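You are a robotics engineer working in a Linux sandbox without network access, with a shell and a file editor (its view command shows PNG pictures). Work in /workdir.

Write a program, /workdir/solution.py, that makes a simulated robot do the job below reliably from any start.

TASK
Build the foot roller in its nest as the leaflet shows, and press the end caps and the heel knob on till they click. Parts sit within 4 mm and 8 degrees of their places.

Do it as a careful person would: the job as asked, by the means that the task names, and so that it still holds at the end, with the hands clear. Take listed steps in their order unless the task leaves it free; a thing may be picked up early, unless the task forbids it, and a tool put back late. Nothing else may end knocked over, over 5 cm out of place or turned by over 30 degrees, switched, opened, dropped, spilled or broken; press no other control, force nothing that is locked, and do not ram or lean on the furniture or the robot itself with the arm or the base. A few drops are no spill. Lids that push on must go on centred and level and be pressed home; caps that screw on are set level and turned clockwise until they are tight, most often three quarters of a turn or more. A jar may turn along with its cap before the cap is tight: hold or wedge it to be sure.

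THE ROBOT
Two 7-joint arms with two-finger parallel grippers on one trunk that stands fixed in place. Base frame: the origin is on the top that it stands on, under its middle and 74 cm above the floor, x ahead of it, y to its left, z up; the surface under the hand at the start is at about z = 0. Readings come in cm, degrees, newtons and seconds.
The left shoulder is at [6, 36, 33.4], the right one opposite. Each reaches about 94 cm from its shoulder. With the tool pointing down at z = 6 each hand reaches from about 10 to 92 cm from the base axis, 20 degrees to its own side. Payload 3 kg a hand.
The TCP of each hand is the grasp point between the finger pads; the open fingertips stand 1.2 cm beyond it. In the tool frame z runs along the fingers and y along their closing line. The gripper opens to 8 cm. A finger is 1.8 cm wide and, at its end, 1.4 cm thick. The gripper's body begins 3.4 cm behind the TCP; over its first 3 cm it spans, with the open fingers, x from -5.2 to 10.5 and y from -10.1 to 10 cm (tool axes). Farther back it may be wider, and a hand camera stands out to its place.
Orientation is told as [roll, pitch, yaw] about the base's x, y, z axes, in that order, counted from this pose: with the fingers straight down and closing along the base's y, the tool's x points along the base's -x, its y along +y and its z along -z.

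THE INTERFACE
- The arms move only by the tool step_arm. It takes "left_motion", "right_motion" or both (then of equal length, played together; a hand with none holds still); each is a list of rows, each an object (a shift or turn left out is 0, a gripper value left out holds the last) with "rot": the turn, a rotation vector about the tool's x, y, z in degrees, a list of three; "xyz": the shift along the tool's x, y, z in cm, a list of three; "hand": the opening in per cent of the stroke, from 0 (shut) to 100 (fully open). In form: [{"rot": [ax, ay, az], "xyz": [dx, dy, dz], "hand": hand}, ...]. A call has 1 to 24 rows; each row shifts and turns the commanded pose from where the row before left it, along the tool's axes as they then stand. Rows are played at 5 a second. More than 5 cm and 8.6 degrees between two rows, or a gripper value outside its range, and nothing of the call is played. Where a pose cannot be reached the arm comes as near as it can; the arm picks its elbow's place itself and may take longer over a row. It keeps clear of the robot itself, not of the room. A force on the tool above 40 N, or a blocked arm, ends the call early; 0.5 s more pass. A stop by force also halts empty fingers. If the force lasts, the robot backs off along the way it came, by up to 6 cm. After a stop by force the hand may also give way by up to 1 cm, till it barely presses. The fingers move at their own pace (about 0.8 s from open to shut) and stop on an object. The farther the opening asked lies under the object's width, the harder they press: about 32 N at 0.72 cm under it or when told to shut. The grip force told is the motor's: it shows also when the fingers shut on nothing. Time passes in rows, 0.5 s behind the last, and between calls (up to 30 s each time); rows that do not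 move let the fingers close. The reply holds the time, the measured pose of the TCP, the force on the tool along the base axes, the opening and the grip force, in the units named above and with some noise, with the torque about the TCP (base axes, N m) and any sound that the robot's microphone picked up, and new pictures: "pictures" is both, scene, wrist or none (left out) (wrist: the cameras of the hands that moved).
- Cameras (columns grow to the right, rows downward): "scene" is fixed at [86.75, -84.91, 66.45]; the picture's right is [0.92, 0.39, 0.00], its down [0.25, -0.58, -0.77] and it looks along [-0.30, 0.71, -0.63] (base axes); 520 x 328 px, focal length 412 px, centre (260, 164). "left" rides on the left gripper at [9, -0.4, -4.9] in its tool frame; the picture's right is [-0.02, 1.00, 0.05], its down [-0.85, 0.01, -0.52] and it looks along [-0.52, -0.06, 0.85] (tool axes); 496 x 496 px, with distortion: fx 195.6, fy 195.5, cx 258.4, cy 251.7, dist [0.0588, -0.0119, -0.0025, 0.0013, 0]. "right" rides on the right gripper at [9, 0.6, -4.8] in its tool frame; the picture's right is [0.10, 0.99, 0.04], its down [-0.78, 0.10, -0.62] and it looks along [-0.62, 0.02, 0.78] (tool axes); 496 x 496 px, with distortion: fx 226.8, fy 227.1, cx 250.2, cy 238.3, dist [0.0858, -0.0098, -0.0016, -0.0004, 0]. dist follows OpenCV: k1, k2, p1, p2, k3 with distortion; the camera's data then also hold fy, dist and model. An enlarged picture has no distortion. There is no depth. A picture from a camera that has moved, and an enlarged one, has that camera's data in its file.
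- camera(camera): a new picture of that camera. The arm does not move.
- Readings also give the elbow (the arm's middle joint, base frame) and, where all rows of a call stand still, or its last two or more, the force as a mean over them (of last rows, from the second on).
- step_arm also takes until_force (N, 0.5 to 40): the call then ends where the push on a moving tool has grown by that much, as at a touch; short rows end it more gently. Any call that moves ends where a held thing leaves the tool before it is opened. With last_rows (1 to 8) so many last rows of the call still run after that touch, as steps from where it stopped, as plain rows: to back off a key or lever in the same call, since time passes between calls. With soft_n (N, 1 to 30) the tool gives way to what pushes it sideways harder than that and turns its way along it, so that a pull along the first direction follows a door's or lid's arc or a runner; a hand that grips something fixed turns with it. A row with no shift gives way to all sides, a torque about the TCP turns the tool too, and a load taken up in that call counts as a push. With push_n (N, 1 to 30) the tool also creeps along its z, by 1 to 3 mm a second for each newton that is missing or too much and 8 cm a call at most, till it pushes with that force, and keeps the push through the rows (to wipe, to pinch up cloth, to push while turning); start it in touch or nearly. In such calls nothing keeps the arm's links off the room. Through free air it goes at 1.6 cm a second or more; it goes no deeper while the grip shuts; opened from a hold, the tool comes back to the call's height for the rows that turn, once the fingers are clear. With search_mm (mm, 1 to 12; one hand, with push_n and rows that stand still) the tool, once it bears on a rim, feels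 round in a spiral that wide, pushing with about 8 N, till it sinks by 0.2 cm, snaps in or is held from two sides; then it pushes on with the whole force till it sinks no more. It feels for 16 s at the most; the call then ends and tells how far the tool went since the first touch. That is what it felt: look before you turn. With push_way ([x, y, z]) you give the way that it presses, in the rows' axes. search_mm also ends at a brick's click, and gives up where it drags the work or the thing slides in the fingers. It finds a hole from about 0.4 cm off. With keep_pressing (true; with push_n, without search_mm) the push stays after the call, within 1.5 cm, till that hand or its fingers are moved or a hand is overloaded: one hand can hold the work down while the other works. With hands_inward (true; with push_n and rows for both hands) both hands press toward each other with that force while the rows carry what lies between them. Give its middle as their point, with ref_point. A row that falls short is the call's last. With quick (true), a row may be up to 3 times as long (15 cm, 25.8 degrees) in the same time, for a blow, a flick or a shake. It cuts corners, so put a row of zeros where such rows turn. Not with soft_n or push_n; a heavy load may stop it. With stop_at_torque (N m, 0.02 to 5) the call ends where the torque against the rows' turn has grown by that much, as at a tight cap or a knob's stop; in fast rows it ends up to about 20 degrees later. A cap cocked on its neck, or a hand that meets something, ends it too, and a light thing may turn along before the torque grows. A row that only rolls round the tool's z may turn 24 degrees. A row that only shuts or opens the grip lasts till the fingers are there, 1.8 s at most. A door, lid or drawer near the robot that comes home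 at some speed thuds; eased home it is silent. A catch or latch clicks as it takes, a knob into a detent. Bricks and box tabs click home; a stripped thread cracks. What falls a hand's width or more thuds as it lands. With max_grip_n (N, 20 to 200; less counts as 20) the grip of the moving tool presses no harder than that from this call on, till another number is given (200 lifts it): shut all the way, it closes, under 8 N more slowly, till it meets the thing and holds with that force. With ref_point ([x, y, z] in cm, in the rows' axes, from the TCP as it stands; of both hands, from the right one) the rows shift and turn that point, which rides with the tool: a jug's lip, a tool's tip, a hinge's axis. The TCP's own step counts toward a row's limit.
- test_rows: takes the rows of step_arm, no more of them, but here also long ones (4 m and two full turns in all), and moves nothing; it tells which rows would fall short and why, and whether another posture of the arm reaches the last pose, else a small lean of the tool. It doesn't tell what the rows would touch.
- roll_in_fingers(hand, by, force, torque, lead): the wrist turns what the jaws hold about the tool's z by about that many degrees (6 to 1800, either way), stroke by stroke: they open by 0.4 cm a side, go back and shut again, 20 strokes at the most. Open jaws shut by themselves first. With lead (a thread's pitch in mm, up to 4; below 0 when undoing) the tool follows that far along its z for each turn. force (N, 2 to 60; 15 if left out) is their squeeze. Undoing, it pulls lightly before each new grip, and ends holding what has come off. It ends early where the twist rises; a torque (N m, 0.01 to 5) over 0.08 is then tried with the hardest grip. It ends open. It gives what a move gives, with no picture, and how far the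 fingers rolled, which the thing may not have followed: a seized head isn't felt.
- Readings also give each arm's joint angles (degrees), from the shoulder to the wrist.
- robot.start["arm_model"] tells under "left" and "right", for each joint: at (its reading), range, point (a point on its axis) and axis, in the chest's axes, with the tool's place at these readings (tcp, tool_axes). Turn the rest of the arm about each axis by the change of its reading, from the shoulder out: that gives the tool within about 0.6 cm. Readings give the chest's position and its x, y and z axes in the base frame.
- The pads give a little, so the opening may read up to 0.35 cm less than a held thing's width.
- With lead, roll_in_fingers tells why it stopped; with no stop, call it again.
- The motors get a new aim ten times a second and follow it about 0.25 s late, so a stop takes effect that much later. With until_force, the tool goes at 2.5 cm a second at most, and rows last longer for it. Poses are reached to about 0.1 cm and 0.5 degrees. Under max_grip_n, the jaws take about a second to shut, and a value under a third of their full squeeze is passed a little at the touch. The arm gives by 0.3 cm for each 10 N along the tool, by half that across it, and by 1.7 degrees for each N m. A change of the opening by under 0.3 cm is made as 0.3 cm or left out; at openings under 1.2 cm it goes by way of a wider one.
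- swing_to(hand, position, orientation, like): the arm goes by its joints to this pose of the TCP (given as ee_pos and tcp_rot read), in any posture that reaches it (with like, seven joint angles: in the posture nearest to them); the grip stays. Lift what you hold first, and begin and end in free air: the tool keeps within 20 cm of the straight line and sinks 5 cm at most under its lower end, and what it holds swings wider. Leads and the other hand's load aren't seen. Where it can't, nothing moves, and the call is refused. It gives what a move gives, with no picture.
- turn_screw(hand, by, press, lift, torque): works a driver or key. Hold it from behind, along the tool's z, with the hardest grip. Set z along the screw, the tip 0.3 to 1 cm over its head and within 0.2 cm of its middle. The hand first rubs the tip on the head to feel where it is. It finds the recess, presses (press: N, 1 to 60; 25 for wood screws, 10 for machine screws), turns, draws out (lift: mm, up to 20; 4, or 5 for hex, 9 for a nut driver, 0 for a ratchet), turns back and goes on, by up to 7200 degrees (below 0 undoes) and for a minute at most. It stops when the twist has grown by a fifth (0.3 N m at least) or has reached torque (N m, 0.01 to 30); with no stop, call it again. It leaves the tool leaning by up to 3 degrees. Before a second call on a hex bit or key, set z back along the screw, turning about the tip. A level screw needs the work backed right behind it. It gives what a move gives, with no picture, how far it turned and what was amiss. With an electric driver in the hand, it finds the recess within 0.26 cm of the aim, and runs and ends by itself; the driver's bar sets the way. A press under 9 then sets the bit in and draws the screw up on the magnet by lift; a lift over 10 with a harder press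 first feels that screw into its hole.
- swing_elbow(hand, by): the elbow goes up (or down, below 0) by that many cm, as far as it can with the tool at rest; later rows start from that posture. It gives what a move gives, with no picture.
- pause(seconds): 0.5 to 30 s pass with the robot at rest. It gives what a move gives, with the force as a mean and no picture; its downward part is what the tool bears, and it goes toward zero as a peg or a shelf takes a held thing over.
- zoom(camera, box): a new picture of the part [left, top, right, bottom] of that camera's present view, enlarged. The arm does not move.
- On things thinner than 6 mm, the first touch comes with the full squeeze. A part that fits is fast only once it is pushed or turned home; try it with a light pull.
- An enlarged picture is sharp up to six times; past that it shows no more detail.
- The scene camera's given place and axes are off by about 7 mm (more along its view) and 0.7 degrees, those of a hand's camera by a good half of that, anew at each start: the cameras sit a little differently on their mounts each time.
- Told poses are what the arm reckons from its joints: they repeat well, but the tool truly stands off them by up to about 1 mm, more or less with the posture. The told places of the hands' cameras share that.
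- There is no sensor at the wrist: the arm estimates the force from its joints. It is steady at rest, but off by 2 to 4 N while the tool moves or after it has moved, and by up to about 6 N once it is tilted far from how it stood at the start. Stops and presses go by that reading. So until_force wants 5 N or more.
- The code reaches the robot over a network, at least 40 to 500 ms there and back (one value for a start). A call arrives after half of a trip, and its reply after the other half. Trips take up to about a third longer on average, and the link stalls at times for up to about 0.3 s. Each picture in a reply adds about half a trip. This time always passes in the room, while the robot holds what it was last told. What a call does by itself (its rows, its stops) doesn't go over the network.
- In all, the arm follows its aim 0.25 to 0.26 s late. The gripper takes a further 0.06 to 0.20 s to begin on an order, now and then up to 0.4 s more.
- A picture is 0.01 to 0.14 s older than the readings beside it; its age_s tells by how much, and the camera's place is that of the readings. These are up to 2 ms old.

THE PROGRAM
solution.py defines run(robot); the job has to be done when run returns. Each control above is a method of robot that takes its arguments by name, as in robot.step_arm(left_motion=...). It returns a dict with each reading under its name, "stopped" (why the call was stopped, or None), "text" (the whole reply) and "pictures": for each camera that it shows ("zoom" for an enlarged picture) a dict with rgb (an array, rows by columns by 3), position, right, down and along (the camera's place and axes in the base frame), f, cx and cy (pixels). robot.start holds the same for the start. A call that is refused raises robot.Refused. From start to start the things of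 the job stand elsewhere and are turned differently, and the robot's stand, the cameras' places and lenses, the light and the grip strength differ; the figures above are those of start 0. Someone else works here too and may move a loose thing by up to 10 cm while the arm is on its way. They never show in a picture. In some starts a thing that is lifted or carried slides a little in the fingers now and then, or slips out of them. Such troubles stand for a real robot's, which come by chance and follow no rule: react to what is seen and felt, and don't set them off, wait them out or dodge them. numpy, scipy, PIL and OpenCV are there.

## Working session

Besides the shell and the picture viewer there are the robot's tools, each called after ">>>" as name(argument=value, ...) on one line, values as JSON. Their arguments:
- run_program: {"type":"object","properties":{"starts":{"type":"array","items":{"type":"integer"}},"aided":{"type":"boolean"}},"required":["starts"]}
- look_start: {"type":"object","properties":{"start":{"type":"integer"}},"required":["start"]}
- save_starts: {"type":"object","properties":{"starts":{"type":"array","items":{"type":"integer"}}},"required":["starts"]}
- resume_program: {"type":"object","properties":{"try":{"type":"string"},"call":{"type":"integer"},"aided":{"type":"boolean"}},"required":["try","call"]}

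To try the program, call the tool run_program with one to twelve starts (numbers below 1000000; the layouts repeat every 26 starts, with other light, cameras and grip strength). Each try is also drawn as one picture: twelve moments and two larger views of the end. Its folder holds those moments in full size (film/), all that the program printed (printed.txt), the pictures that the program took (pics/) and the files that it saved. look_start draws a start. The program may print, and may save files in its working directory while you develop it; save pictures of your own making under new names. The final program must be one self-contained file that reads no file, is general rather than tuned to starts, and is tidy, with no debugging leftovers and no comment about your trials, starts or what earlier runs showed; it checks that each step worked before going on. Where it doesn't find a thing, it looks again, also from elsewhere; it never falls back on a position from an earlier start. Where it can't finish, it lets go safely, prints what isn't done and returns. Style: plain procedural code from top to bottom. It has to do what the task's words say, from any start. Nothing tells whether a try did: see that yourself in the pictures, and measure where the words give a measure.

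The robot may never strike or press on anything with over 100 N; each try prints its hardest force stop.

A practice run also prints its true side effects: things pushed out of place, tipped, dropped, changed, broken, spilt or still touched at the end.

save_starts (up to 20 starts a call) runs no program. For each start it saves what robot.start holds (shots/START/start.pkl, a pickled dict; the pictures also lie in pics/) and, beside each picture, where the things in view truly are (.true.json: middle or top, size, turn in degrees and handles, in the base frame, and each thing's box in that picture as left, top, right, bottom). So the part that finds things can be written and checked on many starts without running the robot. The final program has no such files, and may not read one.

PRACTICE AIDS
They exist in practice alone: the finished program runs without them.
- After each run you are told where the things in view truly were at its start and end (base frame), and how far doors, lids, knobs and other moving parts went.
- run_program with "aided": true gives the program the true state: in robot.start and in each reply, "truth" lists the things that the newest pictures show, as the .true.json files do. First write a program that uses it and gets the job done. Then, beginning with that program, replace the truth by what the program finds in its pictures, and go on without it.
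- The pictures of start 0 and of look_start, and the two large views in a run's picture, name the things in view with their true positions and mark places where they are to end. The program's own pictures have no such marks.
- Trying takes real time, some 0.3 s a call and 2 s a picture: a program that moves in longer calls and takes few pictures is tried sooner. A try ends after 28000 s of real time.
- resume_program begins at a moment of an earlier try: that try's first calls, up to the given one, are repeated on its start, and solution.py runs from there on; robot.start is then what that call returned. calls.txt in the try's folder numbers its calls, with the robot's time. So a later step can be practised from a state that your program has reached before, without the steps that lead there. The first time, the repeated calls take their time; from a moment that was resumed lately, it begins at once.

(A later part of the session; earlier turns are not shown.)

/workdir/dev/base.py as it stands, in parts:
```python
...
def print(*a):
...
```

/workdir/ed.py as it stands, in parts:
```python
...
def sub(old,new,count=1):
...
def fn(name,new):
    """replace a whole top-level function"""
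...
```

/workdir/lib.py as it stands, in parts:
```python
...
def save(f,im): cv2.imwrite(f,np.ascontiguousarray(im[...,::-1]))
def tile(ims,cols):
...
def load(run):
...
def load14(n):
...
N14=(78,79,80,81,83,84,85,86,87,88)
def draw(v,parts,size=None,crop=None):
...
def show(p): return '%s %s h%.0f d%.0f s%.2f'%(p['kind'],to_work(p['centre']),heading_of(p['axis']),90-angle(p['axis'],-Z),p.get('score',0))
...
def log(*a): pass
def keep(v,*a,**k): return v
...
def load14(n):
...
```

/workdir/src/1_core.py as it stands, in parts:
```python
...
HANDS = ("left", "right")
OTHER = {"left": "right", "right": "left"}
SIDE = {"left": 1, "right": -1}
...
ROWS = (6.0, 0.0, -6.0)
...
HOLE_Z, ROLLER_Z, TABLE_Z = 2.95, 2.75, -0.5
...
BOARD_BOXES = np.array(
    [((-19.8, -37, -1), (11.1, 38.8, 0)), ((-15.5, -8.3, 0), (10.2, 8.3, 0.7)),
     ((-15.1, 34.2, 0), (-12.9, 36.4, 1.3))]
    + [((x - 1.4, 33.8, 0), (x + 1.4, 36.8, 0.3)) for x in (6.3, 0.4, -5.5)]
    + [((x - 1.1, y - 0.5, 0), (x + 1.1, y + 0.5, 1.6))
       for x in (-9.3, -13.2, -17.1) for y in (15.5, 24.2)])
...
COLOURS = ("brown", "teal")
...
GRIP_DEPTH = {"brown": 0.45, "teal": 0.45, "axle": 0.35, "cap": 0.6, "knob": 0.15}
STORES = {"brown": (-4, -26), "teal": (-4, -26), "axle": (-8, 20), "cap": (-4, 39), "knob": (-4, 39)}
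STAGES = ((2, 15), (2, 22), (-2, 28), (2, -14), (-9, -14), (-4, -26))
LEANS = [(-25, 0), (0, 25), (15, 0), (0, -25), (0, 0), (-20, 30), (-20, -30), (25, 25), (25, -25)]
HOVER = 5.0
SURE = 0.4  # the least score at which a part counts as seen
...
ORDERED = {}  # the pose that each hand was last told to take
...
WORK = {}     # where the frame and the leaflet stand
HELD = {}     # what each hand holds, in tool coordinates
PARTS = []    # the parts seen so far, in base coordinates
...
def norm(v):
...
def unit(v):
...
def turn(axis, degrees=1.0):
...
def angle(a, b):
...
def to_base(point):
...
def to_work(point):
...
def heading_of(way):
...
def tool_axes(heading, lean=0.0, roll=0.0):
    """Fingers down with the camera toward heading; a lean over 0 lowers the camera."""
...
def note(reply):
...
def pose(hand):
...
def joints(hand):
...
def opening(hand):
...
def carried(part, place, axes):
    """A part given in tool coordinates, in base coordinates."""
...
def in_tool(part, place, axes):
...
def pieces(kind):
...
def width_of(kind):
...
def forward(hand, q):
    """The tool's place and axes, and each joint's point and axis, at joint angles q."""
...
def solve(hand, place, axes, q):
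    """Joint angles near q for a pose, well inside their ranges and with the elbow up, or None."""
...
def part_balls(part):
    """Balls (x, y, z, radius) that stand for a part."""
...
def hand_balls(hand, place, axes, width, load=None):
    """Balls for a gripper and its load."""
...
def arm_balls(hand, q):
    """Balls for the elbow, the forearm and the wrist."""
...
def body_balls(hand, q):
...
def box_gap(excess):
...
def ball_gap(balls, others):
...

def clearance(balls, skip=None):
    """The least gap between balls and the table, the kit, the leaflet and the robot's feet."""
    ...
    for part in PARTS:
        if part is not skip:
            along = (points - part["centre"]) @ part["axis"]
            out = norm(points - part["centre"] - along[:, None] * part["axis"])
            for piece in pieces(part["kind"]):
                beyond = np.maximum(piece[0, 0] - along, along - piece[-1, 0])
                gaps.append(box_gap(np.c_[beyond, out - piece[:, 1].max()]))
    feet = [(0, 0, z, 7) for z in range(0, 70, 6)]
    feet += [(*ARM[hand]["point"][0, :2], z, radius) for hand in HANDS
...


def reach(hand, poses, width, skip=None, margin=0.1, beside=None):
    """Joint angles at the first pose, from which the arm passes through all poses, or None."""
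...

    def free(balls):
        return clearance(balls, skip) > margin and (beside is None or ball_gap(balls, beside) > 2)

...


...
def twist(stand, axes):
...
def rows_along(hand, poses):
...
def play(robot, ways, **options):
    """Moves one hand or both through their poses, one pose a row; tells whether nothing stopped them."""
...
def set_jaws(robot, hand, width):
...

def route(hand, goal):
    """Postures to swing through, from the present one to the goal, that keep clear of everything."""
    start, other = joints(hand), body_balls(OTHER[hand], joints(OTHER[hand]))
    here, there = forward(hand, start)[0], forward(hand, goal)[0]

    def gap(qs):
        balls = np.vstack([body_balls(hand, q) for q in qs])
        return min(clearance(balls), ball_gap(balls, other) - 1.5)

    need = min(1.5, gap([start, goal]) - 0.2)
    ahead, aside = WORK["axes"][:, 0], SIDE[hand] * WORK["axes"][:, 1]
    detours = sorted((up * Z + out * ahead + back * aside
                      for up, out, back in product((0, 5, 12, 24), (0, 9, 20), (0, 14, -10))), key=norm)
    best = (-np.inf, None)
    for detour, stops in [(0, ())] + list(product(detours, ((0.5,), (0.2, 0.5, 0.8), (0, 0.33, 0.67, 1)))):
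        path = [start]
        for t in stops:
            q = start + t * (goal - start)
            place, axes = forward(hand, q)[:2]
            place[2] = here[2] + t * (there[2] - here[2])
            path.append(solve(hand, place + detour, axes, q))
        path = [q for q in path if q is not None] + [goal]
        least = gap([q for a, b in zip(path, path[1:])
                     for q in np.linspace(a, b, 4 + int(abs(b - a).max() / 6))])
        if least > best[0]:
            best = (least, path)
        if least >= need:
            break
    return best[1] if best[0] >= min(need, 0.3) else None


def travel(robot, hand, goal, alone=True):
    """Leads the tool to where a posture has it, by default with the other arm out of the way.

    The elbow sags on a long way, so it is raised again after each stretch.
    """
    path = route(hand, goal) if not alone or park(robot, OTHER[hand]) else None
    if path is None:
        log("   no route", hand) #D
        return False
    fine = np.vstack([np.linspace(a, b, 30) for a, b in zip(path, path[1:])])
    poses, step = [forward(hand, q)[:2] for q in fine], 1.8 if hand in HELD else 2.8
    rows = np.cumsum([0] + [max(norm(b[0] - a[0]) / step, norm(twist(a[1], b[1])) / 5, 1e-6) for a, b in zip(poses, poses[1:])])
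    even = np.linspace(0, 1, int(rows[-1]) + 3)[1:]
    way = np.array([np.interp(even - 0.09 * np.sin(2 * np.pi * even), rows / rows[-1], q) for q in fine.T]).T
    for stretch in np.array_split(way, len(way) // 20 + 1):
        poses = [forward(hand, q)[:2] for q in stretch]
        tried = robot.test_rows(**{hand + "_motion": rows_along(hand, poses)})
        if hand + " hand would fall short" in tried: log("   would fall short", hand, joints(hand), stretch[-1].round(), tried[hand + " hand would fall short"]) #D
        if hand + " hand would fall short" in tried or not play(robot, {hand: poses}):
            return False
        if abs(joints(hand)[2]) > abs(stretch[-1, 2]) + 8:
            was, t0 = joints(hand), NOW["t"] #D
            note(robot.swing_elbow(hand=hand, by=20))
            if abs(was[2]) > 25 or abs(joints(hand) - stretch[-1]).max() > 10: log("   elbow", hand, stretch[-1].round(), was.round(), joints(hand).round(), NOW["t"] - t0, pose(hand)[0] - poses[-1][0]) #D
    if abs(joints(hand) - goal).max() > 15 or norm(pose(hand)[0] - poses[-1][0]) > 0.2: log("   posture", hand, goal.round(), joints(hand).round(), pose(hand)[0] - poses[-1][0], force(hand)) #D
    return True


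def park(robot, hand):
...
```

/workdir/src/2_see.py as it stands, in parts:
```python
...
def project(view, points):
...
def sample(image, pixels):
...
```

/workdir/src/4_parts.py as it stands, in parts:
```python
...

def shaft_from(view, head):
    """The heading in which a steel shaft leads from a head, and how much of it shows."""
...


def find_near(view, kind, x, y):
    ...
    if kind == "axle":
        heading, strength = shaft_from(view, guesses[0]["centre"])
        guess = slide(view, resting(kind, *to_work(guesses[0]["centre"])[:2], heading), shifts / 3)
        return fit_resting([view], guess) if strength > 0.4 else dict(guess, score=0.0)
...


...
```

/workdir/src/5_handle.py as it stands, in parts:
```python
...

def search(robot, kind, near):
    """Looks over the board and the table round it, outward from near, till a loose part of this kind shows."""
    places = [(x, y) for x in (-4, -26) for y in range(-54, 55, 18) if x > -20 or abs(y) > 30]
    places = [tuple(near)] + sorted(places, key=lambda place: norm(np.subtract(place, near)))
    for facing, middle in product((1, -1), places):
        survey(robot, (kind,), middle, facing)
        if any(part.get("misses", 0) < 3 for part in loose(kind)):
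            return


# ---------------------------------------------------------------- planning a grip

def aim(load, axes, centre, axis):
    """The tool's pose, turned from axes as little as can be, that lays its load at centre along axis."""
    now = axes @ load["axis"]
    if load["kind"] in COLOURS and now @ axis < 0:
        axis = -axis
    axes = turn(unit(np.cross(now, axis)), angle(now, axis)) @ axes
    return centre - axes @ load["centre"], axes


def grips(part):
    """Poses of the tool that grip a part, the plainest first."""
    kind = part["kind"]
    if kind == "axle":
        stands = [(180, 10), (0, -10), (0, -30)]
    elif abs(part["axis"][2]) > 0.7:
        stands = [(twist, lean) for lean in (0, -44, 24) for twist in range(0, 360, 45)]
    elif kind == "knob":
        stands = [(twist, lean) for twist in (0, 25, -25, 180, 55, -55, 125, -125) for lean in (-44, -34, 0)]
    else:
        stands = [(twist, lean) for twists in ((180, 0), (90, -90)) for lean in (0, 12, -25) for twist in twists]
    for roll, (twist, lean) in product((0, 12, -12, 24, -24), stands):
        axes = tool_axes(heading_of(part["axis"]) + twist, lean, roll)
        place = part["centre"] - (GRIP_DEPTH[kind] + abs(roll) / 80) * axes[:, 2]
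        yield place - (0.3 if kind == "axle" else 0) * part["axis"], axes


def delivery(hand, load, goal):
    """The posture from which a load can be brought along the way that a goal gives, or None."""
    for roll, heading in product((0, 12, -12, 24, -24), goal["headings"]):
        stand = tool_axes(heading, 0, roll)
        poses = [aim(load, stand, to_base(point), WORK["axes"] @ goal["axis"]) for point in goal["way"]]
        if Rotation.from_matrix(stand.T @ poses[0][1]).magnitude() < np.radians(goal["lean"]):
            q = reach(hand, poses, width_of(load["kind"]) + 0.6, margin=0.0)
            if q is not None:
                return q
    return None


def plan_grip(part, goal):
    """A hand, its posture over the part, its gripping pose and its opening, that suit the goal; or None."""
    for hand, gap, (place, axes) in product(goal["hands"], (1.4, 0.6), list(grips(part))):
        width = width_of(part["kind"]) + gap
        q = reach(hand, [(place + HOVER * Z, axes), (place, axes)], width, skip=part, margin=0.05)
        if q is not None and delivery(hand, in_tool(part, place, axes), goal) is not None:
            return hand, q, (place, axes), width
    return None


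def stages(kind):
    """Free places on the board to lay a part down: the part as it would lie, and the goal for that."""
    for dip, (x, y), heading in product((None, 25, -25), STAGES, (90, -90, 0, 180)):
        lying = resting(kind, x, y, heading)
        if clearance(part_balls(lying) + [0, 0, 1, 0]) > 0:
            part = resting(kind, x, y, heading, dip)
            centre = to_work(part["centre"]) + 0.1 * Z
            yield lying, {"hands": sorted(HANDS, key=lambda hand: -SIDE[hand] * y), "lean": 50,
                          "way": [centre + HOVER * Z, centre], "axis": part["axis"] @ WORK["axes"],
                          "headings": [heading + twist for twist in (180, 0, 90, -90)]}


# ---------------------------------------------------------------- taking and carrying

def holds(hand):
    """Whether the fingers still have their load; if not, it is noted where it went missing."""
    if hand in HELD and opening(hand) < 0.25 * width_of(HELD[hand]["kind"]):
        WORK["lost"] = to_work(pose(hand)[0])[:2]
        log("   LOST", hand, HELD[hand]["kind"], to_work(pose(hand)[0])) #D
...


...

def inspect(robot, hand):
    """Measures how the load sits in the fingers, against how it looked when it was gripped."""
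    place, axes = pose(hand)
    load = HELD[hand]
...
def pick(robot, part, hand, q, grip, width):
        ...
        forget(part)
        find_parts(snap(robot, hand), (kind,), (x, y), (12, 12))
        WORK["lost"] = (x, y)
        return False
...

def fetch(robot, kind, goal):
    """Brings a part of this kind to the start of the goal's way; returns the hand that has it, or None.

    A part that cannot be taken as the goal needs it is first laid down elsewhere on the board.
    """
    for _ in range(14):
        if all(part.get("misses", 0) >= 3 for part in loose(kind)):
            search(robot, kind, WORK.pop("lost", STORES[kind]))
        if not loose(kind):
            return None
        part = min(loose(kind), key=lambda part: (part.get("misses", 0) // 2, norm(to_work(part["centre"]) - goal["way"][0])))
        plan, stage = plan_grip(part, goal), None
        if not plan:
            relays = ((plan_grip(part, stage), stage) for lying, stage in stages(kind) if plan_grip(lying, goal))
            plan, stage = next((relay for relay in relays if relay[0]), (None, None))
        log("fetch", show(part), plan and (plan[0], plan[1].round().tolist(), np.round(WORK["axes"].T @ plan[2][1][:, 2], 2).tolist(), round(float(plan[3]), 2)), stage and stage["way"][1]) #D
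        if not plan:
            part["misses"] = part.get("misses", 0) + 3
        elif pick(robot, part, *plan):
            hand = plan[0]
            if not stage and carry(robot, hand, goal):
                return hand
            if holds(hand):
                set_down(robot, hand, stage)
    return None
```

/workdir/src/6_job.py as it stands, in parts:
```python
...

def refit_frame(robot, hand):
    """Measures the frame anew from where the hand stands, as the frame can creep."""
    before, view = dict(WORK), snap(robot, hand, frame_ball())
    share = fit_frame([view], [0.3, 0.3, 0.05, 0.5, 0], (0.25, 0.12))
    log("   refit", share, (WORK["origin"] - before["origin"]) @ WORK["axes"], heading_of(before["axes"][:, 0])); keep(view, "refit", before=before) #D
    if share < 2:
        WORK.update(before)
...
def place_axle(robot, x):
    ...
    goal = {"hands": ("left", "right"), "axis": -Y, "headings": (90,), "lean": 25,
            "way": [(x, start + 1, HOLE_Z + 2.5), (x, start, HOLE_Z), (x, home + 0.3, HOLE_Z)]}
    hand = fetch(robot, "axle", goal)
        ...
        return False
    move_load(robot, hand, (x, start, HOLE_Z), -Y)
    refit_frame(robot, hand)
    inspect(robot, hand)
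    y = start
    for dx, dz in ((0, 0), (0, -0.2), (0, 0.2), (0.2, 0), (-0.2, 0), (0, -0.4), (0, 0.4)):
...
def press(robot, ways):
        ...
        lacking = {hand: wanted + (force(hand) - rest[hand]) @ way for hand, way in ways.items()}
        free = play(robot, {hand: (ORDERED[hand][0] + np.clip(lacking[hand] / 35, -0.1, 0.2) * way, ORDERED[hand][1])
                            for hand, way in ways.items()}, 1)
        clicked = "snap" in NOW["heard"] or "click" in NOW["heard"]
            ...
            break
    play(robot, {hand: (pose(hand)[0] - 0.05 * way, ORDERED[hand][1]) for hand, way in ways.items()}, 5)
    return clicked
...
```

```bash
cd /workdir; sed 's/  */ /g; s/\. / /g' runs/019_start4/log.txt | cut -c1-300 | head -70
```

```text
 5.6 elbow right [-54 -28 0 150 0 58 -45.] [-27 -31 -26 150 -15 60 -33.] [-37 -29 -17 150 -9 58 -38.] 1.2 [ 0.03 -0.03 -0.02]
 5.6 posture right [-54 -28 0 150 0 58 -45.] [-37 -29 -17 150 -9 58 -38.] [ 0.03 -0.03 -0.02] [ 1.2 -0.1 -0.4]
 10.1 elbow left [ 40 19 1 103 -12 65 -16.] [ 29 20 13 102 -16 66 -14.] [ 29 20 13 102 -16 66 -14.] 1.0 [ 0.04 0.02 -0 ]
 14.4 elbow left [ 55 43 -2 81 -23 69 -54.] [ 41 45 17 80 -36 73 -48.] [ 41 45 17 80 -36 73 -48.] 1.0 [0.1 0.08 0.04]
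 14.4 posture left [ 55 43 -2 81 -23 69 -54.] [ 41 45 17 80 -36 73 -48.] [0.1 0.08 0.04] [-1 2.1 -0.7]
 25.6 elbow left [ 49 26 -2 113 -20 33 65.] [ 64 27 -17 114 -8 32 57.] [ 64 27 -17 114 -8 32 57.] 1.0 [ 0.07 0.05 -0.07]
 25.6 posture left [ 49 26 -2 113 -20 33 65.] [ 64 27 -17 114 -8 32 57.] [ 0.07 0.05 -0.07] [-1.4 -0.1 -0.9]
 40.8 elbow left [ 36 27 7 114 5 27 -58.] [ 16 30 27 113 -15 28 -45.] [ 25 29 17 114 -5 27 -52.] 1.3 [ 0.11 -0 0 ]
 46.5 elbow left [ 27 24 15 124 5 13 -157.] [ 4 30 36 122 -29 15 -133.] [ 35 24 8 123 16 13 -165.] 1.8 [ 0.07 0.07 -0.08]
 65.7 elbow left [-23 -6 -0 124 -3 66 -65.] [ 12 -6 -34 124 -7 67 -62.] [ 12 -7 -34 124 -7 67 -62.] 1.0 [ 0.13 -0.03 -0.06]
 71.4 elbow left [-47 -28 0 150 0 58 -45.] [ -9 -34 -36 149 -22 62 -27.] [-28 -29 -19 150 -11 59 -36.] 1.4 [ 0.04 0.04 -0.11]
 71.4 posture left [-47 -28 0 150 0 58 -45.] [-28 -29 -19 150 -11 59 -36.] [ 0.04 0.04 -0.11] [-0.3 1 -0.9]
 80.9 elbow right [ 25 9 2 141 59 16 89.] [ 4 10 23 142 54 14 92.] [ 4 10 23 142 54 14 92.] 1.0 [-0.01 -0.01 0.01]
 80.9 posture right [ 25 9 2 141 59 16 89.] [ 4 10 23 142 54 14 92.] [-0.01 -0.01 0.01] [ 0.3 0 -1.4]
 86.6 elbow right [30 39 -0 88 -1 79 88.] [19 39 12 88 -8 79 92.] [19 39 12 88 -8 79 92.] 1.0 [-0.04 0.04 0.09]
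 91.8 elbow right [ 31 9 -1 142 -23 17 49.] [ 12 9 16 142 -31 18 54.] [ 12 9 16 142 -31 18 54.] 1.0 [ 0.04 0.03 -0.01]
 91.8 posture right [ 31 9 -1 142 -23 17 49.] [ 12 9 16 142 -31 18 54.] [ 0.04 0.03 -0.01] [ 2.2 -0.9 -1.8]
 97.6 elbow right [ 17 28 1 106 19 65 -55.] [-14 33 36 107 -0 63 -42.] [ -9 31 30 107 3 63 -45.] 1.1 [0.01 0.03 0.06]
 97.6 posture right [ 17 28 1 106 19 65 -55.] [ -9 31 30 107 3 63 -45.] [0.01 0.03 0.06] [ 1.6 -0.8 1.7]
 103.0 elbow right [ 40 17 -2 125 -35 46 -57.] [ 12 20 28 124 -46 52 -50.] [ 12 20 28 124 -45 52 -50.] 1.0 [-0.03 0.06 0.03]
 103.0 posture right [ 40 17 -2 125 -35 46 -57.] [ 12 20 28 124 -45 52 -50.] [-0.03 0.06 0.03] [ 1.1 -2.3 1.1]
 109.7 elbow right [ 16 14 2 132 44 35 -201.] [ -46 29 61 135 -2 26 -170.] [ -23 18 41 134 27 29 -190.] 1.6 [0.05 0.08 0.03]
 109.7 posture right [ 16 14 2 132 44 35 -201.] [ -23 18 41 134 27 29 -190.] [0.05 0.08 0.03] [-0.2 0.5 0.6]
 109.7 frame 0.97 12 [56.09 -7.57 0.37] 32.02 102.75 [-0.59 -0.01 0.76 -0.37 0.15 -0.05] [ 0.03 -0.16 -0.32 -0.33 0.5 0.23]
 144.3 elbow left [ 46 12 1 142 6 16 -17.] [ 25 13 20 142 -7 16 -7.] [ 25 13 20 142 -7 16 -7.] 1.0 [ 0.2 0.03 -0.05]
 144.3 posture left [ 46 12 1 142 6 16 -17.] [ 25 13 20 142 -7 16 -7.] [ 0.2 0.03 -0.05] [-1.2 -0.4 -0.5]
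 144.3 left [-9, 13, 12] 90 True [ 46 12 1 142 6 16 -17.] [ 25 13 20 142 -7 16 -7.]
 147.8 left [-9, 13, 12] 150 True [ 48 13 -1 139 -19 23 66.] [ 45 13 1 139 -20 23 66.]
 150.7 left [-9, 13, 12] -170 True [ 49 14 -1 135 -18 33 106.] [ 52 14 -4 135 -17 32 105.]
 152.7 left [-9, 13, 12] -150 True [ 76 17 -27 133 -3 36 114.] [ 62 16 -14 132 -9 36 118.]
 152.7 none left -130
 166.4 elbow left [ 48 16 -0 129 -8 43 -155.] [ 22 19 25 128 -20 45 -147.] [ 22 19 25 128 -20 45 -147.] 1.0 [ 0.24 -0.07 -0.04]
 172.0 elbow left [ 46 17 2 129 -8 44 -204.] [ 14 20 33 128 -23 46 -194.] [ 39 17 8 128 -11 44 -202.] 1.4 [ 0.3 -0.01 -0.03]
 172.0 posture left [ 46 17 2 129 -8 44 -204.] [ 39 17 8 128 -11 44 -202.] [ 0.3 -0.01 -0.03] [-1.5 2.3 0.3]
 172.0 left [-9, 13, 12] -110 True [ 46 17 2 129 -8 44 -204.] [ 39 17 8 128 -11 44 -202.]
 174.0 posture left [ 48 17 -1 128 -2 45 -189.] [ 39 17 7 127 -6 45 -187.] [ 0.31 -0.01 0.02] [ 0 1.4 -0.5]
 174.0 left [-9, 13, 12] -90 True [ 48 17 -1 128 -2 45 -189.] [ 39 17 7 127 -6 45 -187.]
 175.9 posture left [ 46 17 1 128 2 45 -173.] [ 40 17 6 127 -1 45 -171.] [ 0.23 -0.02 0 ] [0.1 1.4 0.4]
 175.9 left [-9, 13, 12] -70 True [ 46 17 1 128 2 45 -173.] [ 40 17 6 127 -1 45 -171.]
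 177.8 left [-9, 13, 12] -50 True [ 45 17 1 128 6 44 -157.] [ 40 17 6 128 4 44 -156.]
 186.6 elbow left [ 46 12 1 142 6 16 -17.] [ 64 13 -16 141 17 17 -25.] [ 64 13 -16 141 17 17 -25.] 1.0 [ 0.28 -0.05 -0.06]
 186.6 posture left [ 46 12 1 142 6 16 -17.] [ 64 13 -16 141 17 17 -25.] [ 0.28 -0.05 -0.06] [-1.6 0 -1.1]
 186.6 left [-9, 13, 12] 90 True [ 46 12 1 142 6 16 -17.] [ 64 13 -16 141 17 17 -25.]
 192.5 posture left [ 44 15 1 133 16 36 -117.] [ 45 15 -0 133 17 36 -117.] [ 0.25 0.04 -0.05] [-0.2 1.3 0.8]
 192.5 left [-9, 13, 12] 0 True [ 44 15 1 133 16 36 -117.] [ 45 15 -0 133 17 36 -117.]
 195.0 posture left [ 44 16 1 130 11 41 -141.] [ 42 16 3 130 10 41 -141.] [ 0.24 -0.03 0 ] [1 0.9 0.1]
 195.0 left [-9, 13, 12] -30 True [ 44 16 1 130 11 41 -141.] [ 42 16 3 130 10 41 -141.]
 197.1 posture left [ 45 17 1 128 6 44 -157.] [ 40 17 5 128 4 44 -156.] [ 0.28 -0.04 0.01] [-0.9 2.6 -0.1]
 197.1 left [-9, 13, 12] -50 True [ 45 17 1 128 6 44 -157.] [ 40 17 5 128 4 44 -156.]
 199.1 posture left [ 46 17 1 128 2 45 -173.] [ 38 17 7 128 -1 45 -171.] [ 0.32 -0 -0.02] [0.4 2.2 0.7]
 199.1 left [-9, 13, 12] -70 True [ 46 17 1 128 2 45 -173.] [ 38 17 7 128 -1 45 -171.]
 201.2 posture left [ 48 17 -1 128 -2 45 -189.] [ 40 18 7 127 -6 46 -187.] [ 0.31 0.04 -0.05] [-0.1 2.5 -0.5]
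 201.2 left [-9, 13, 12] -90 True [ 48 17 -1 128 -2 45 -189.] [ 40 18 7 127 -6 46 -187.]
 210.8 elbow left [-30 -17 2 145 -1 55 -79.] [ -0 -19 -27 144 -12 56 -70.] [ -0 -19 -27 144 -12 56 -71.] 1.0 [ 0.13 0.02 -0.08]
 216.1 elbow left [-52 -28 0 150 0 58 -45.] [-23 -31 -28 149 -16 60 -32.] [-32 -29 -19 150 -11 59 -36.] 1.2 [ 0.12 -0.01 -0.04]
 216.1 posture left [-52 -28 0 150 0 58 -45.] [-32 -29 -19 150 -11 59 -36.] [ 0.12 -0.01 -0.04] [ 0.3 0.9 -0.1]
 221.1 elbow right [-21 -7 5 132 7 53 -56.] [-39 -7 23 132 9 53 -58.] [-39 -7 22 132 9 53 -58.] 1.0 [0 0.07 0.07]
 226.4 elbow right [ 34 24 3 108 10 45 -67.] [ -1 30 41 108 -15 46 -50.] [ 26 24 11 108 6 45 -64.] 1.6 [-0.01 0.09 0.07]
 231.2 elbow right [ 58 37 2 97 12 42 -71.] [ 45 38 17 98 -3 41 -62.] [ 45 38 17 98 -3 41 -62.] 1.0 [-0.06 0.01 -0.01]
 231.2 posture right [ 58 37 2 97 12 42 -71.] [ 45 38 17 98 -3 41 -62.] [-0.06 0.01 -0.01] [ 2.3 -1.3 -1.3]
 231.2 right [3, 35, 12] -90 True [ 58 37 2 97 12 42 -71.] [ 45 38 17 98 -3 41 -62.]
 236.1 elbow right [ 58 42 1 86 9 57 -128.] [ 37 46 28 86 -14 58 -116.] [ 45 44 18 86 -5 57 -120.] 1.2 [-0.01 0.09 -0.07]
 236.1 posture right [ 58 42 1 86 9 57 -128.] [ 45 44 18 86 -5 57 -120.] [-0.01 0.09 -0.07] [-0.6 -1.8 1.3]
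 236.1 right [3, 35, 12] -30 True [ 58 42 1 86 9 57 -128.] [ 45 44 18 86 -5 57 -120.]
 240.8 elbow right [ 61 45 -0 81 -0 65 -181.] [ 43 48 24 80 -20 66 -171.] [ 50 46 15 81 -12 65 -175.] 1.2 [-0.04 0.02 -0.02]
 240.8 posture right [ 61 45 -0 81 -0 65 -181.] [ 50 46 15 81 -12 65 -175.] [-0.04 0.02 -0.02] [ 1.3 -2 -1.5]
 240.8 right [3, 35, 12] 30 True [ 61 45 -0 81 -0 65 -181.] [ 50 46 15 81 -12 65 -175.]
 244.2 right [3, 35, 12] 60 True [ 57 44 7 82 -11 63 -204.] [ 49 46 17 81 -19 65 -200.]
 258.7 elbow right [ 79 45 -20 86 8 59 64.] [ 89 49 -34 86 20 60 58.] [ 76 45 -16 86 4 58 66.] 1.4 [ 0.01 0.04 -0 ]
 263.0 right [3, 35, 12] 90 True [ 85 45 -28 87 13 57 114.] [ 83 45 -26 86 11 57 115.]
```

```bash
cd /workdir && cat > t.py <<'E'
exec(open('lib.py').read())
D=load('018_start4')
for q in ([34,62,45,83,-44,76,-99],[23,62,59,80,-56,78,-184],[85,45,-28,87,13,57,114],[58,42,1,86,9,57,-128]):
    q=np.array(q,float);b=arm_balls('right',q);print(forward('right',q)[0],[round(clearance(x[None]),1).item() for x in b],b[0],b[1],clearance(hand_balls('right',*forward('right',q)[:2],8)))
print(WORK['leaflet'][0])
E
python3 t.py; awk '$2>180 && $2<190' runs/018_start4/calls.txt; ls runs/018_start4/film
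```

```text
[31.47 22.02  3.57] [9.6, 15.0, 8.5, 14.9, 19.5, 20.1, 13.6] [ 28.13 -14.04  43.09  10.  ] [33.09 20.95 25.97  5.8 ] 0.8439309671283559
[39.37 24.67 13.04] [10.2, 19.9, 13.1, 20.5, 23.6, 23.8, 19.5] [ 30.75 -17.82  44.49  10.  ] [38.68 19.43 34.89  5.8 ] 11.049041275033705
[39.64 24.72 13.26] [-1.6, 14.2, 6.5, 8.6, 9.6, 3.8, 16.4] [12.25 -8.95 50.6  10.  ] [32.67 20.3  34.18  5.8 ] 11.252545548295991
[40.25 24.68 13.  ] [7.2, 20.6, 13.0, 16.2, 16.5, 13.0, 21.4] [ 20.32 -12.8   51.37  10.  ] [38.49 17.51 34.24  5.8 ] 11.158868331705477
[ 29.67 -13.85   0.  ]
100 182.0 s step_arm
101 182.3 s test_rows
102 186.2 s step_arm
103 187.0 s test_rows
00_0s.png
01_17s.png
02_39s.png
03_52s.png
04_69s.png
05_100s.png
06_117s.png
07_140s.png
08_160s.png
09_179s.png
10_216s.png
11_227s.png
```

```bash
cd /workdir && python3 - <<'E'
from ed import *
fn('route','''
def route(hand, goal):
    """Poses, each with its posture, that lead to the goal posture clear of everything; or None."""
    start, other = joints(hand), body_balls(OTHER[hand], joints(OTHER[hand]))
    here, there = forward(hand, start)[0], forward(hand, goal)[0]

    def gap(balls):
        return min(clearance(balls), ball_gap(balls, other) - 1.5)

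    ends = gap(np.r_[body_balls(hand, start), body_balls(hand, goal)]) - 0.3
    ahead, aside = WORK["axes"][:, 0], SIDE[hand] * WORK["axes"][:, 1]
    detours = sorted((up * Z + out * ahead + back * aside
                      for up, out, back in product((0, 3, 7, 14, 24), (0, 9, 20), (0, 15, -10))), key=norm)
    shares = np.linspace(0, 1, 4 + int(max(abs(goal - start).max() / 8, norm(there - here) / 3)))
    arch = [(share, np.sin(np.pi * share)) for share in shares]
    gate = [(0, 0), (0, 0.3), (0, 0.6)] + [(share, 1) for share in shares] + [(1, 0.6), (1, 0.3), (1, 0)]
    for need, detour, stops in product((min(1.5, ends), min(0.3, ends)), detours, (arch, gate)):
        path = []
        for share, out in stops:
            q = start + share * (goal - start)
            place, axes = here + share * (there - here) + out * detour, forward(hand, q)[1]
            if gap(hand_balls(hand, place, axes, opening(hand), HELD.get(hand))) < need:
                break
            q = solve(hand, place, axes, q)
            if q is None or gap(arm_balls(hand, q)) < need:
                break
            path.append((place, axes, q))
        else:
            return path
    return None
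''')
fn('travel','''
def travel(robot, hand, goal, alone=True):
    """Leads the tool to where a posture has it, by default with the other arm out of the way.

    It starts and stops softly. The elbow sags on a long way, so it is raised after each stretch.
    """
    path = route(hand, goal) if not alone or park(robot, OTHER[hand]) else None
    if path is None:
        log("   no route", hand) #D
        return False
    step = 1.8 if hand in HELD else 2.8
    rows = np.cumsum([0] + [max(norm(b[0] - a[0]) / step, norm(twist(a[1], b[1])) / 5, 1e-6)
                            for a, b in zip(path, path[1:])])
    even = np.linspace(0, 1, int(rows[-1]) + 3)[1:]
    stops = np.interp(even - 0.09 * np.sin(2 * np.pi * even), rows / rows[-1], range(len(path))) * (1 - 1e-9)
    for stretch in np.array_split(stops, len(stops) // 24 + 1):
        poses = [between(path[int(stop)], path[int(stop) + 1], stop % 1) for stop in stretch]
        ORDERED[hand] = pose(hand)
        tried = robot.test_rows(**{hand + "_motion": rows_along(hand, poses)})
        if hand + " hand would fall short" in tried: log("   would fall short", hand, joints(hand), goal.round(), tried[hand + " hand would fall short"]) #D
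        if hand + " hand would fall short" in tried or not play(robot, {hand: poses}):
            return False
        if abs(joints(hand)[2]) > abs(path[round(stretch[-1])][2][2]) + 22:
            note(robot.swing_elbow(hand=hand, by=20))
    ORDERED[hand] = pose(hand)
    if abs(joints(hand) - goal).max() > 35 or norm(pose(hand)[0] - path[-1][0]) > 0.3 or clearance(arm_balls(hand, joints(hand))) < 2: log("   posture", hand, goal.round(), joints(hand).round(), pose(hand)[0] - poses[-1][0], clearance(arm_balls(hand, joints(hand)))) #D
    return norm(pose(hand)[0] - path[-1][0]) < 1
''')
fn('line_to','''
def between(first, last, share):
    return first[0] + share * (last[0] - first[0]), first[1] @ turn(twist(first[1], last[1]), share)


def line_to(hand, place, axes, count):
    return [between(ORDERED[hand], (place, axes), (i + 1) / count) for i in range(count)]
''')
sub('''        free = play(robot, {hand: (ORDERED[hand][0] + np.clip(lacking[hand] / 35, -0.1, 0.2) * way, ORDERED[hand][1])
                            for hand, way in ways.items()}, 1)''','''        free = play(robot, {hand: [(ORDERED[hand][0] + np.clip(lacking[hand] / 35, -0.1, 0.2) * way, ORDERED[hand][1])]
                            for hand, way in ways.items()})''')
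sub('''{hand: (pose(hand)[0] - 0.05 * way, ORDERED[hand][1]) for hand, way in ways.items()}, 5)''','''{hand: line_to(hand, pose(hand)[0] - 0.05 * way, ORDERED[hand][1], 5) for hand, way in ways.items()})''')
fn('grips','''
def grips(part):
    """Poses of the tool that grip a part, the plainest first."""
    kind = part["kind"]
    if kind == "axle":
        stands = [(180, 0), (180, 10), (180, -15), (0, 0), (0, -25)]
    elif abs(part["axis"][2]) > 0.7:
        stands = [(spin, lean) for lean in (0, -44, 24) for spin in range(0, 360, 45)]
    elif kind == "knob":
        stands = [(spin, lean) for spin in (0, 25, -25, 180, 55, -55, 125, -125) for lean in (-44, -34, 0, 20)]
    else:
        stands = [(spin, lean) for spins in ((180, 0), (90, -90)) for lean in (0, 12, -25) for spin in spins]
    for roll, (spin, lean), shy in product((0, 6, -6, 12, -12, 22, -22), stands, (0, 0.25)):
        axes = tool_axes(heading_of(part["axis"]) + spin, lean, roll)
        place = part["centre"] - (GRIP_DEPTH[kind] + shy) * axes[:, 2]
        yield place - (0.15 if kind == "axle" else 0) * part["axis"], axes
''')
fn('delivery','''
def delivery(hand, load, goal):
    """The posture from which a load can be brought along the way that a goal gives, or None."""
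    for roll, heading in product((0, 8, -8, 20, -20), goal["headings"]):
        stand = tool_axes(heading, 0, roll)
        place, axes = aim(load, stand, np.zeros(3), WORK["axes"] @ goal["axis"])
        if norm(twist(stand, axes)) < goal["lean"]:
            poses = [(place + centre, axes) for centre in to_base(goal["way"])]
            q = reach(hand, poses, width_of(load["kind"]) + 0.6, margin=0.0)
            if q is not None:
                return q
    return None
''')
fn('aim','''
def aim(load, axes, centre, axis):
    """The tool's pose, turned from axes as little as can be, that lays its load at centre along axis."""
    now = axes @ load["axis"]
    if load["kind"] in COLOURS and now @ axis < 0:
        axis = -axis
    axes = turn(unit(np.cross(now, axis) + 1e-9 * Z), angle(now, axis)) @ axes
    return centre - axes @ load["centre"], axes
''')
fn('plan_grip','''
def plan_grip(part, goal):
    """A hand, its posture over the part, its gripping pose and its opening, that suit the goal; or None."""
    for hand, (place, axes) in product(goal["hands"], list(grips(part))):
        way, narrow = [(place + HOVER * Z, axes), (place, axes)], width_of(part["kind"]) + 0.6
        if clearance(hand_balls(hand, place, axes, narrow)) > 0.05 and delivery(hand, in_tool(part, place, axes), goal) is not None:
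            for width in (narrow + 0.8, narrow):
                q = reach(hand, way, width, margin=0.05)
                if q is not None:
                    return hand, q, (place, axes), width
    return None


def in_the_way(part, goal):
    return not part.get("fitted") and norm((to_work(part_balls(part)[:, :3])[:, None] - goal["way"])[..., :2]).min() < 4.5


def plan_move(part, goal, wanted):
    """How to grip a part, and the stage to lay it on first if it is not wanted or cannot be gripped for the goal."""
    forget(part)
    plan, stage = wanted and plan_grip(part, goal), None
    if not plan:
        relays = ((plan_grip(part, stage), stage) for lying, stage in stages(part["kind"])
                  if not in_the_way(lying, goal) and (not wanted or plan_grip(lying, goal)))
        plan, stage = next((relay for relay in relays if relay[0]), (None, None))
    PARTS.append(part)
    return plan, stage
''')
fn('stages','''
def stages(kind):
    """Free places on the board to lay a part down: the part as it would lie, and the goal for that."""
    for dip, (x, y), heading in product((None, 25), STAGES, (90, -90, 60, -60, 180)):
        lying, part = resting(kind, x, y, heading), resting(kind, x, y, heading, dip)
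        balls = part_balls(lying)
        if clearance(balls + [0, 0, 1, 0]) > 0 and (abs(to_work(balls[:, :3])[:, :2] + [4, 0]) < [12, 33]).all():
            centre = to_work(part["centre"]) + 0.1 * Z
            yield lying, {"hands": sorted(HANDS, key=lambda hand: -SIDE[hand] * y), "lean": 50,
                          "way": [centre + HOVER * Z, centre], "axis": part["axis"] @ WORK["axes"],
                          "headings": [heading + spin for spin in (180, 0, 90, -90)]}
''')
sub('def clearance(balls, skip=None):','def clearance(balls):')
sub('''        if part is not skip:
            along = (points - part["centre"]) @ part["axis"]
            out = norm(points - part["centre"] - along[:, None] * part["axis"])
            for piece in pieces(part["kind"]):
                beyond = np.maximum(piece[0, 0] - along, along - piece[-1, 0])
                gaps.append(box_gap(np.c_[beyond, out - piece[:, 1].max()]))
''','''        along = (points - part["centre"]) @ part["axis"]
        out = norm(points - part["centre"] - along[:, None] * part["axis"])
        for piece in pieces(part["kind"]):
            beyond = np.maximum(piece[0, 0] - along, along - piece[-1, 0])
            gaps.append(box_gap(np.c_[beyond, out - piece[:, 1].max()]))
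''')
sub('width, skip=None, margin','width, margin');sub('clearance(balls, skip) > margin','clearance(balls) > margin')
fn('fetch','''
def fetch(robot, kind, goal):
    """Brings a part of this kind to the start of the goal's way; returns the hand that has it, or None.

    A part that lies in that way is taken first.
    """
    for _ in range(10):
        if "lost" in WORK:
            search(robot, *WORK.pop("lost"))
        if all(part.get("misses", 0) >= 3 for part in loose(kind)):
            search(robot, kind, STORES[kind])
        choice = [part for part in PARTS if in_the_way(part, goal)] + loose(kind)
        if not loose(kind):
            return None
        part = min(choice, key=lambda part: (part.get("misses", 0) // 3, norm(to_work(part["centre"]) - goal["way"][0])))
        t0 = time.process_time() #D
        plan, stage = plan_move(part, goal, part["kind"] == kind)
        log("fetch", show(part), plan and (plan[0], plan[1].round().astype(int).tolist(), np.round(WORK["axes"].T @ plan[2][1][:, 2], 2).tolist(), round(float(plan[3]), 2)), stage and stage["way"][1], time.process_time() - t0) #D
        if not plan:
            part["misses"] = part.get("misses", 0) + 3
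        elif pick(robot, part, *plan):
            hand = plan[0]
            if not stage and carry(robot, hand, goal):
                return hand
            if holds(hand):
                set_down(robot, hand, stage)
    return None
''')
sub('''        WORK["lost"] = to_work(pose(hand)[0])[:2]''','''        WORK["lost"] = HELD[hand]["kind"], to_work(pose(hand)[0])[:2]''')
sub('''        find_parts(snap(robot, hand), (kind,), (x, y), (12, 12))
        WORK["lost"] = (x, y)''','''        WORK["lost"] = kind, (x, y)''')
fn('search','''
def search(robot, kind, near):
    """Looks over the board and the table round it, outward from near, till all parts of this kind are seen."""
    places = [(x, y) for x in (-4, -26) for y in range(-54, 55, 18) if x > -20 or abs(y) > 30]
    places = [tuple(near)] + sorted(places, key=lambda place: norm(np.subtract(place, near)))
    for middle, facing in product(places, (1, -1)):
        survey(robot, (kind,), middle, facing)
        if sum(part["kind"] == kind for part in PARTS) >= COUNT[kind]:
            return
''')
sub('''HOVER = 5.0''','''COUNT = {"brown": 6, "teal": 6, "axle": 3, "cap": 3, "knob": 1}
HOVER = 5.0''')
fn('shaft_from','''
def shaft_from(view, head, ways):
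    """Along which of the ways a steel shaft leads from a head, and how much of it shows."""
    points = head + ways[:, None] * np.linspace(1.8, 15.5, 28)[:, None] * WORK["scale"]
    across = unit(np.cross(ways[:, None], points - view["place"]))
    left, middle, right = [sample(tints(view), project(view, points + d * across))[..., :2] for d in (-0.8, 0, 0.8)]
    differs = np.minimum(norm(middle - left), norm(middle - right))
    seen = in_sight(view, points)
    steel = (differs / 0.12).clip(0, 1) * (-middle.sum(-1) / 0.12).clip(0, 1) * seen
    strength = gaussian_filter1d(steel.sum(1) / (seen.sum(1) + 4), 0.7, mode="wrap")
    return ways[strength.argmax()], strength.max()
''')
sub('''        heading, strength = shaft_from(view, guesses[0]["centre"])
        guess = slide(view, resting(kind, *to_work(guesses[0]["centre"])[:2], heading), shifts / 3)''','''        way, strength = shaft_from(view, guesses[0]["centre"], np.array([turn(Z, i) @ X for i in range(360)]))
        guess = slide(view, resting(kind, *to_work(guesses[0]["centre"])[:2], heading_of(way)), shifts / 3)''')
fn('inspect','''
def watch(robot, hand, part):
    """A picture of what a hand holds, taken from its side by the other hand; or None."""
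    other, balls = OTHER[hand], part_balls(part) + [0, 0, 0, 2.5]
    side = heading_of(pose(hand)[1][:, 1] * np.sign(pose(hand)[1][:, 1] @ WORK["axes"] @ [1, -0.1 * SIDE[hand], 0]))
    headings = [side + spin for spin in (0, -20, 20, -40, 40, 180, 160, 200, 140, 220)]
    q = lookout(other, balls[:, :3].mean(0), headings, [(35, 0), (20, 0)], [20, 26, 33], body_balls(hand, joints(hand)))
    log("   watch", q if q is None else q.round()) #D
    if q is None or not travel(robot, other, q, alone=False):
        return None
    set_jaws(robot, other, 8)
    return snap(robot, other, balls)


def inspect(robot, hand, watched=False):
    """Measures how the load sits in the fingers; if watched, the other hand's camera helps."""
    place, axes = pose(hand)
    load = HELD[hand]
    guess = first = carried(load, place, axes)
    views = [snap_part(robot, hand, guess, 1.2)]
    true = true_of(robot, guess) #D
    across = np.cross(axes[:, 1], unit(guess["centre"] - views[0]["place"]))
    guess = slide(views[0], guess, np.arange(-1, 1.05, 0.1)[:, None] * across)
    if watched:
        one = fit_part(views, guess, axes, [0.3, 0.05, 0.3, 3 * (load["kind"] == "knob"), 4, 0.5]); log("   one view", one["score"], (one["centre"] - first["centre"]) @ axes, (57 * (one["axis"] - first["axis"]) @ axes).round(1)) #D
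        views += filter(None, [watch(robot, hand, guess)])
    if len(views) > 1 and load["kind"] == "axle":
        ways = np.array([turn(axes[:, 1], tilt) @ guess["axis"] for tilt in np.arange(-20, 20, 0.5)])
        guess["axis"] = shaft_from(views[1], guess["centre"], ways)[0]
    swivel = 4 if load["kind"] == "knob" else 0.5
    part = fit_part(views, guess, axes, [0.3, 0.05, 0.3, swivel, 4, swivel])
    seen = in_tool(part, place, axes)
    bias = load.setdefault("bias", (seen["centre"] - load["centre"], seen["axis"] - load["axis"]))
    if len(views) == 1:
        seen.update(centre=seen["centre"] - bias[0], axis=unit(seen["axis"] - bias[1]))
    for view in views: keep(view, "held", guess=first, fit=part, true=true) #D
    log("   inspect", part["kind"], len(views), part["score"], seen["centre"] - load["centre"], (57 * (seen["axis"] - load["axis"])).round(1), "guess err", err_of(first, axes), "bias", bias[0], opening(hand)) #D
    if part["score"] > SURE:
        load.update(centre=seen["centre"], axis=seen["axis"])
''')
sub('''            "way": [(x, start + 1, HOLE_Z + 2.5), (x, start, HOLE_Z), (x, home + 0.3, HOLE_Z)]}''','''            "way": [(x, start + 1, HOLE_Z + 2.5)] + [(x, y, HOLE_Z) for y in np.linspace(start, home + 0.3, 10)]}''')
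sub('''    move_load(robot, hand, (x, start, HOLE_Z), -Y)
    refit_frame(robot, hand)
    inspect(robot, hand)
''','''    move_load(robot, hand, (x, start + 0.5, HOLE_Z + 0.5), -Y)
    inspect(robot, hand, True)
    refit_frame(robot, OTHER[hand])
    park(robot, OTHER[hand])
''')
sub('''    refit_frame(robot, hand)
    inspect(robot, hand)
    move_load(robot, hand, home + 0.3''','''    inspect(robot, hand, True)
    refit_frame(robot, OTHER[hand])
    move_load(robot, hand, home + 1.6 * Z, -Z)
    inspect(robot, hand, True)
    move_load(robot, hand, home + 0.3''')
sub('''    inspect(robot, hand)
    clicked = press(robot, {hand: -Z})
    inspect(robot, hand)''','''    inspect(robot, hand, True)
    clicked = press(robot, {hand: -Z})
    inspect(robot, hand, True)''')
sub('''    if share < 2:''','''    if share < 0.85:''')
E
cat > dev/t_plan.py <<'E'
exec(open('lib.py').read())
from multiprocessing import Pool
import os
ZN={'rollers':(COLOURS,(-4,-26),(18,13)),'axles':(('axle',),(-8,20),(18,13)),'caps':(('knob','cap'),(-4,39),(18,13))}
GO={}
def fetch(robot,kind,goal): GO['g']=goal
def one(n):
    D=load14(n);f='dev/parts%d.pkl'%n
    if os.path.exists(f): PARTS[:]=pickle.load(open(f,'rb'))
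    else:
        for t in ZN: find_parts([v for v in D['shots'] if v['tag']==t][0],*ZN[t])
        pickle.dump(PARTS,open(f,'wb'))
    out='%d yaw %.0f'%(n,-heading_of(X))
    for p in list(PARTS):
        k=p['kind']
        if k in COLOURS: place_roller(None,k,ROWS[len(out)%3],3)
        else: {'axle':place_axle,'cap':place_cap}[k](None,ROWS[len(out)%3]) if k!='knob' else place_knob(None)
        t=time.process_time();plan,stage=plan_move(p,GO['g'],True);t=time.process_time()-t
        if k in COLOURS and plan and not stage and plan[0]=='right' and plan[2][1][2,2]<-.99: continue
        out+=' | %s%s %s'%(k[0],to_work(p['centre'])[:2].round().astype(int) if not plan or k=='knob' else '',plan and plan[0][0]+'%d'%angle(plan[2][1][:,2],-Z)+(' j%d'%plan[1][2] if abs(plan[1][2])>12 else ''))+(' S' if stage else '')+(' %.0fs'%t if t>3 else '')
    return out
for r in Pool(2).map(one,N14): print(r)
E
OMP_NUM_THREADS=1 python3 dev/t_plan.py
```

```text
78 yaw 2 | a l0 j-28 | a l10 j22 | a l0 j26 | k[-11  35] l44 | c r0 | c r0 | c r12
79 yaw 1 | a l11 j25 | a l0 j25 | a l10 j23 | k[-9 45] l44 | c r0 | c r0 j-29 | c r0 j-28
80 yaw 55 | t r12 | a l0 | a l0 | a l0 | k[-15  46] r44 S 8s | c r0 | c r0 | c r0
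81 yaw 41 | a l12 | a l0 | a l0 | k[-11  42] l44 | c r6 | c r0 | c r0
83 yaw 4 | b r22 | t[ -7 -26] None 24s | a l0 | a l0 j22 | a l0 j27 | k[-15  46] l44 | c l0 S | c l0 S | c l0 S | c[-14  36] None 14s
84 yaw -2 | a l0 j-29 | a l0 j-25 | a l0 j27 | k[-16  39] l0 S | c r0 j29 | c l0 S | c r12 j16 | c[-13  36] None 12s
85 yaw -44 | b l0 | b l0 | b l0 | b l12 j24 | t r12 | t r12 | t r13 | t r13 | a l0 | a l0 | a l0 | k[ 0 42] l34 j14 | c l0 S | c l0 S | c l0 S | c[-13  36] None 14s
86 yaw 4 | a l0 j27 | a l0 j22 | a l0 j17 | k[-12  38] l34 | c r0 j-20 | c r6 j-28 | c r0
87 yaw -57 | b l16 | b l12 | b l25 S | b l0 | b l0 | b r12 | t r12 | t l0 | t r12 | t r12 | t l0 | a l0 | a l0 | a l0 | k[-12  37] l44 | c l0 S | c l25 S | c l0 S
88 yaw 51 | a l0 | a l0 | a l0 | k[-14  44] r44 S 4s | c r0 | c r0 | c r0
```

```bash
cd /workdir && cat > t.py <<'E'
exec(open('lib.py').read())
def boxes(v,c,r,size=380):
    im=draw(v,[],size,(to_base(c),r));cc=project(v,to_base(c));h=r*v['f']/((to_base(c)-v['place'])@v['axes'][:,2]);k=size/(2*h)
    for lo,hi in BOARD_BOXES[1:]:
        C=np.array(list(product(*zip(lo,hi))));U=((project(v,to_base(C))-cc+h)*k).round().astype(int)
        for i in range(8):
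            for b in (1,2,4):
                if not i&b and abs(U).max()<3000: cv2.line(im,tuple(U[i]),tuple(U[i|b]),(0,255,255),1)
    return im
ims=[]
D=load14(83)
for v in D['shots']:
    if v['tag']=='axles': ims.append(boxes(v,[-13,20,1],8))
    if v['tag']=='caps': ims.append(boxes(v,[-11,35,1],7))
    if v['tag']=='rollers':
        im=np.exp(plan_view(v,to_base([0,0,.3]),WORK['axes']*WORK['scale'],np.arange(-22,16,.1),np.arange(-42,-4,.1))[0])-6
        im=im.clip(0,255).astype(np.uint8);im[20::50,::3]=255;im[::3,20::50]=255;ims.append(im)
ims+=[boxes(v,[-2.5,0,1],15) for v in D['shots'] if v['tag']=='frame'][1:3]
save('v/a.png',tile(ims,4))
E
rm v/a.png; python3 t.py
```

```text
(no output)
```

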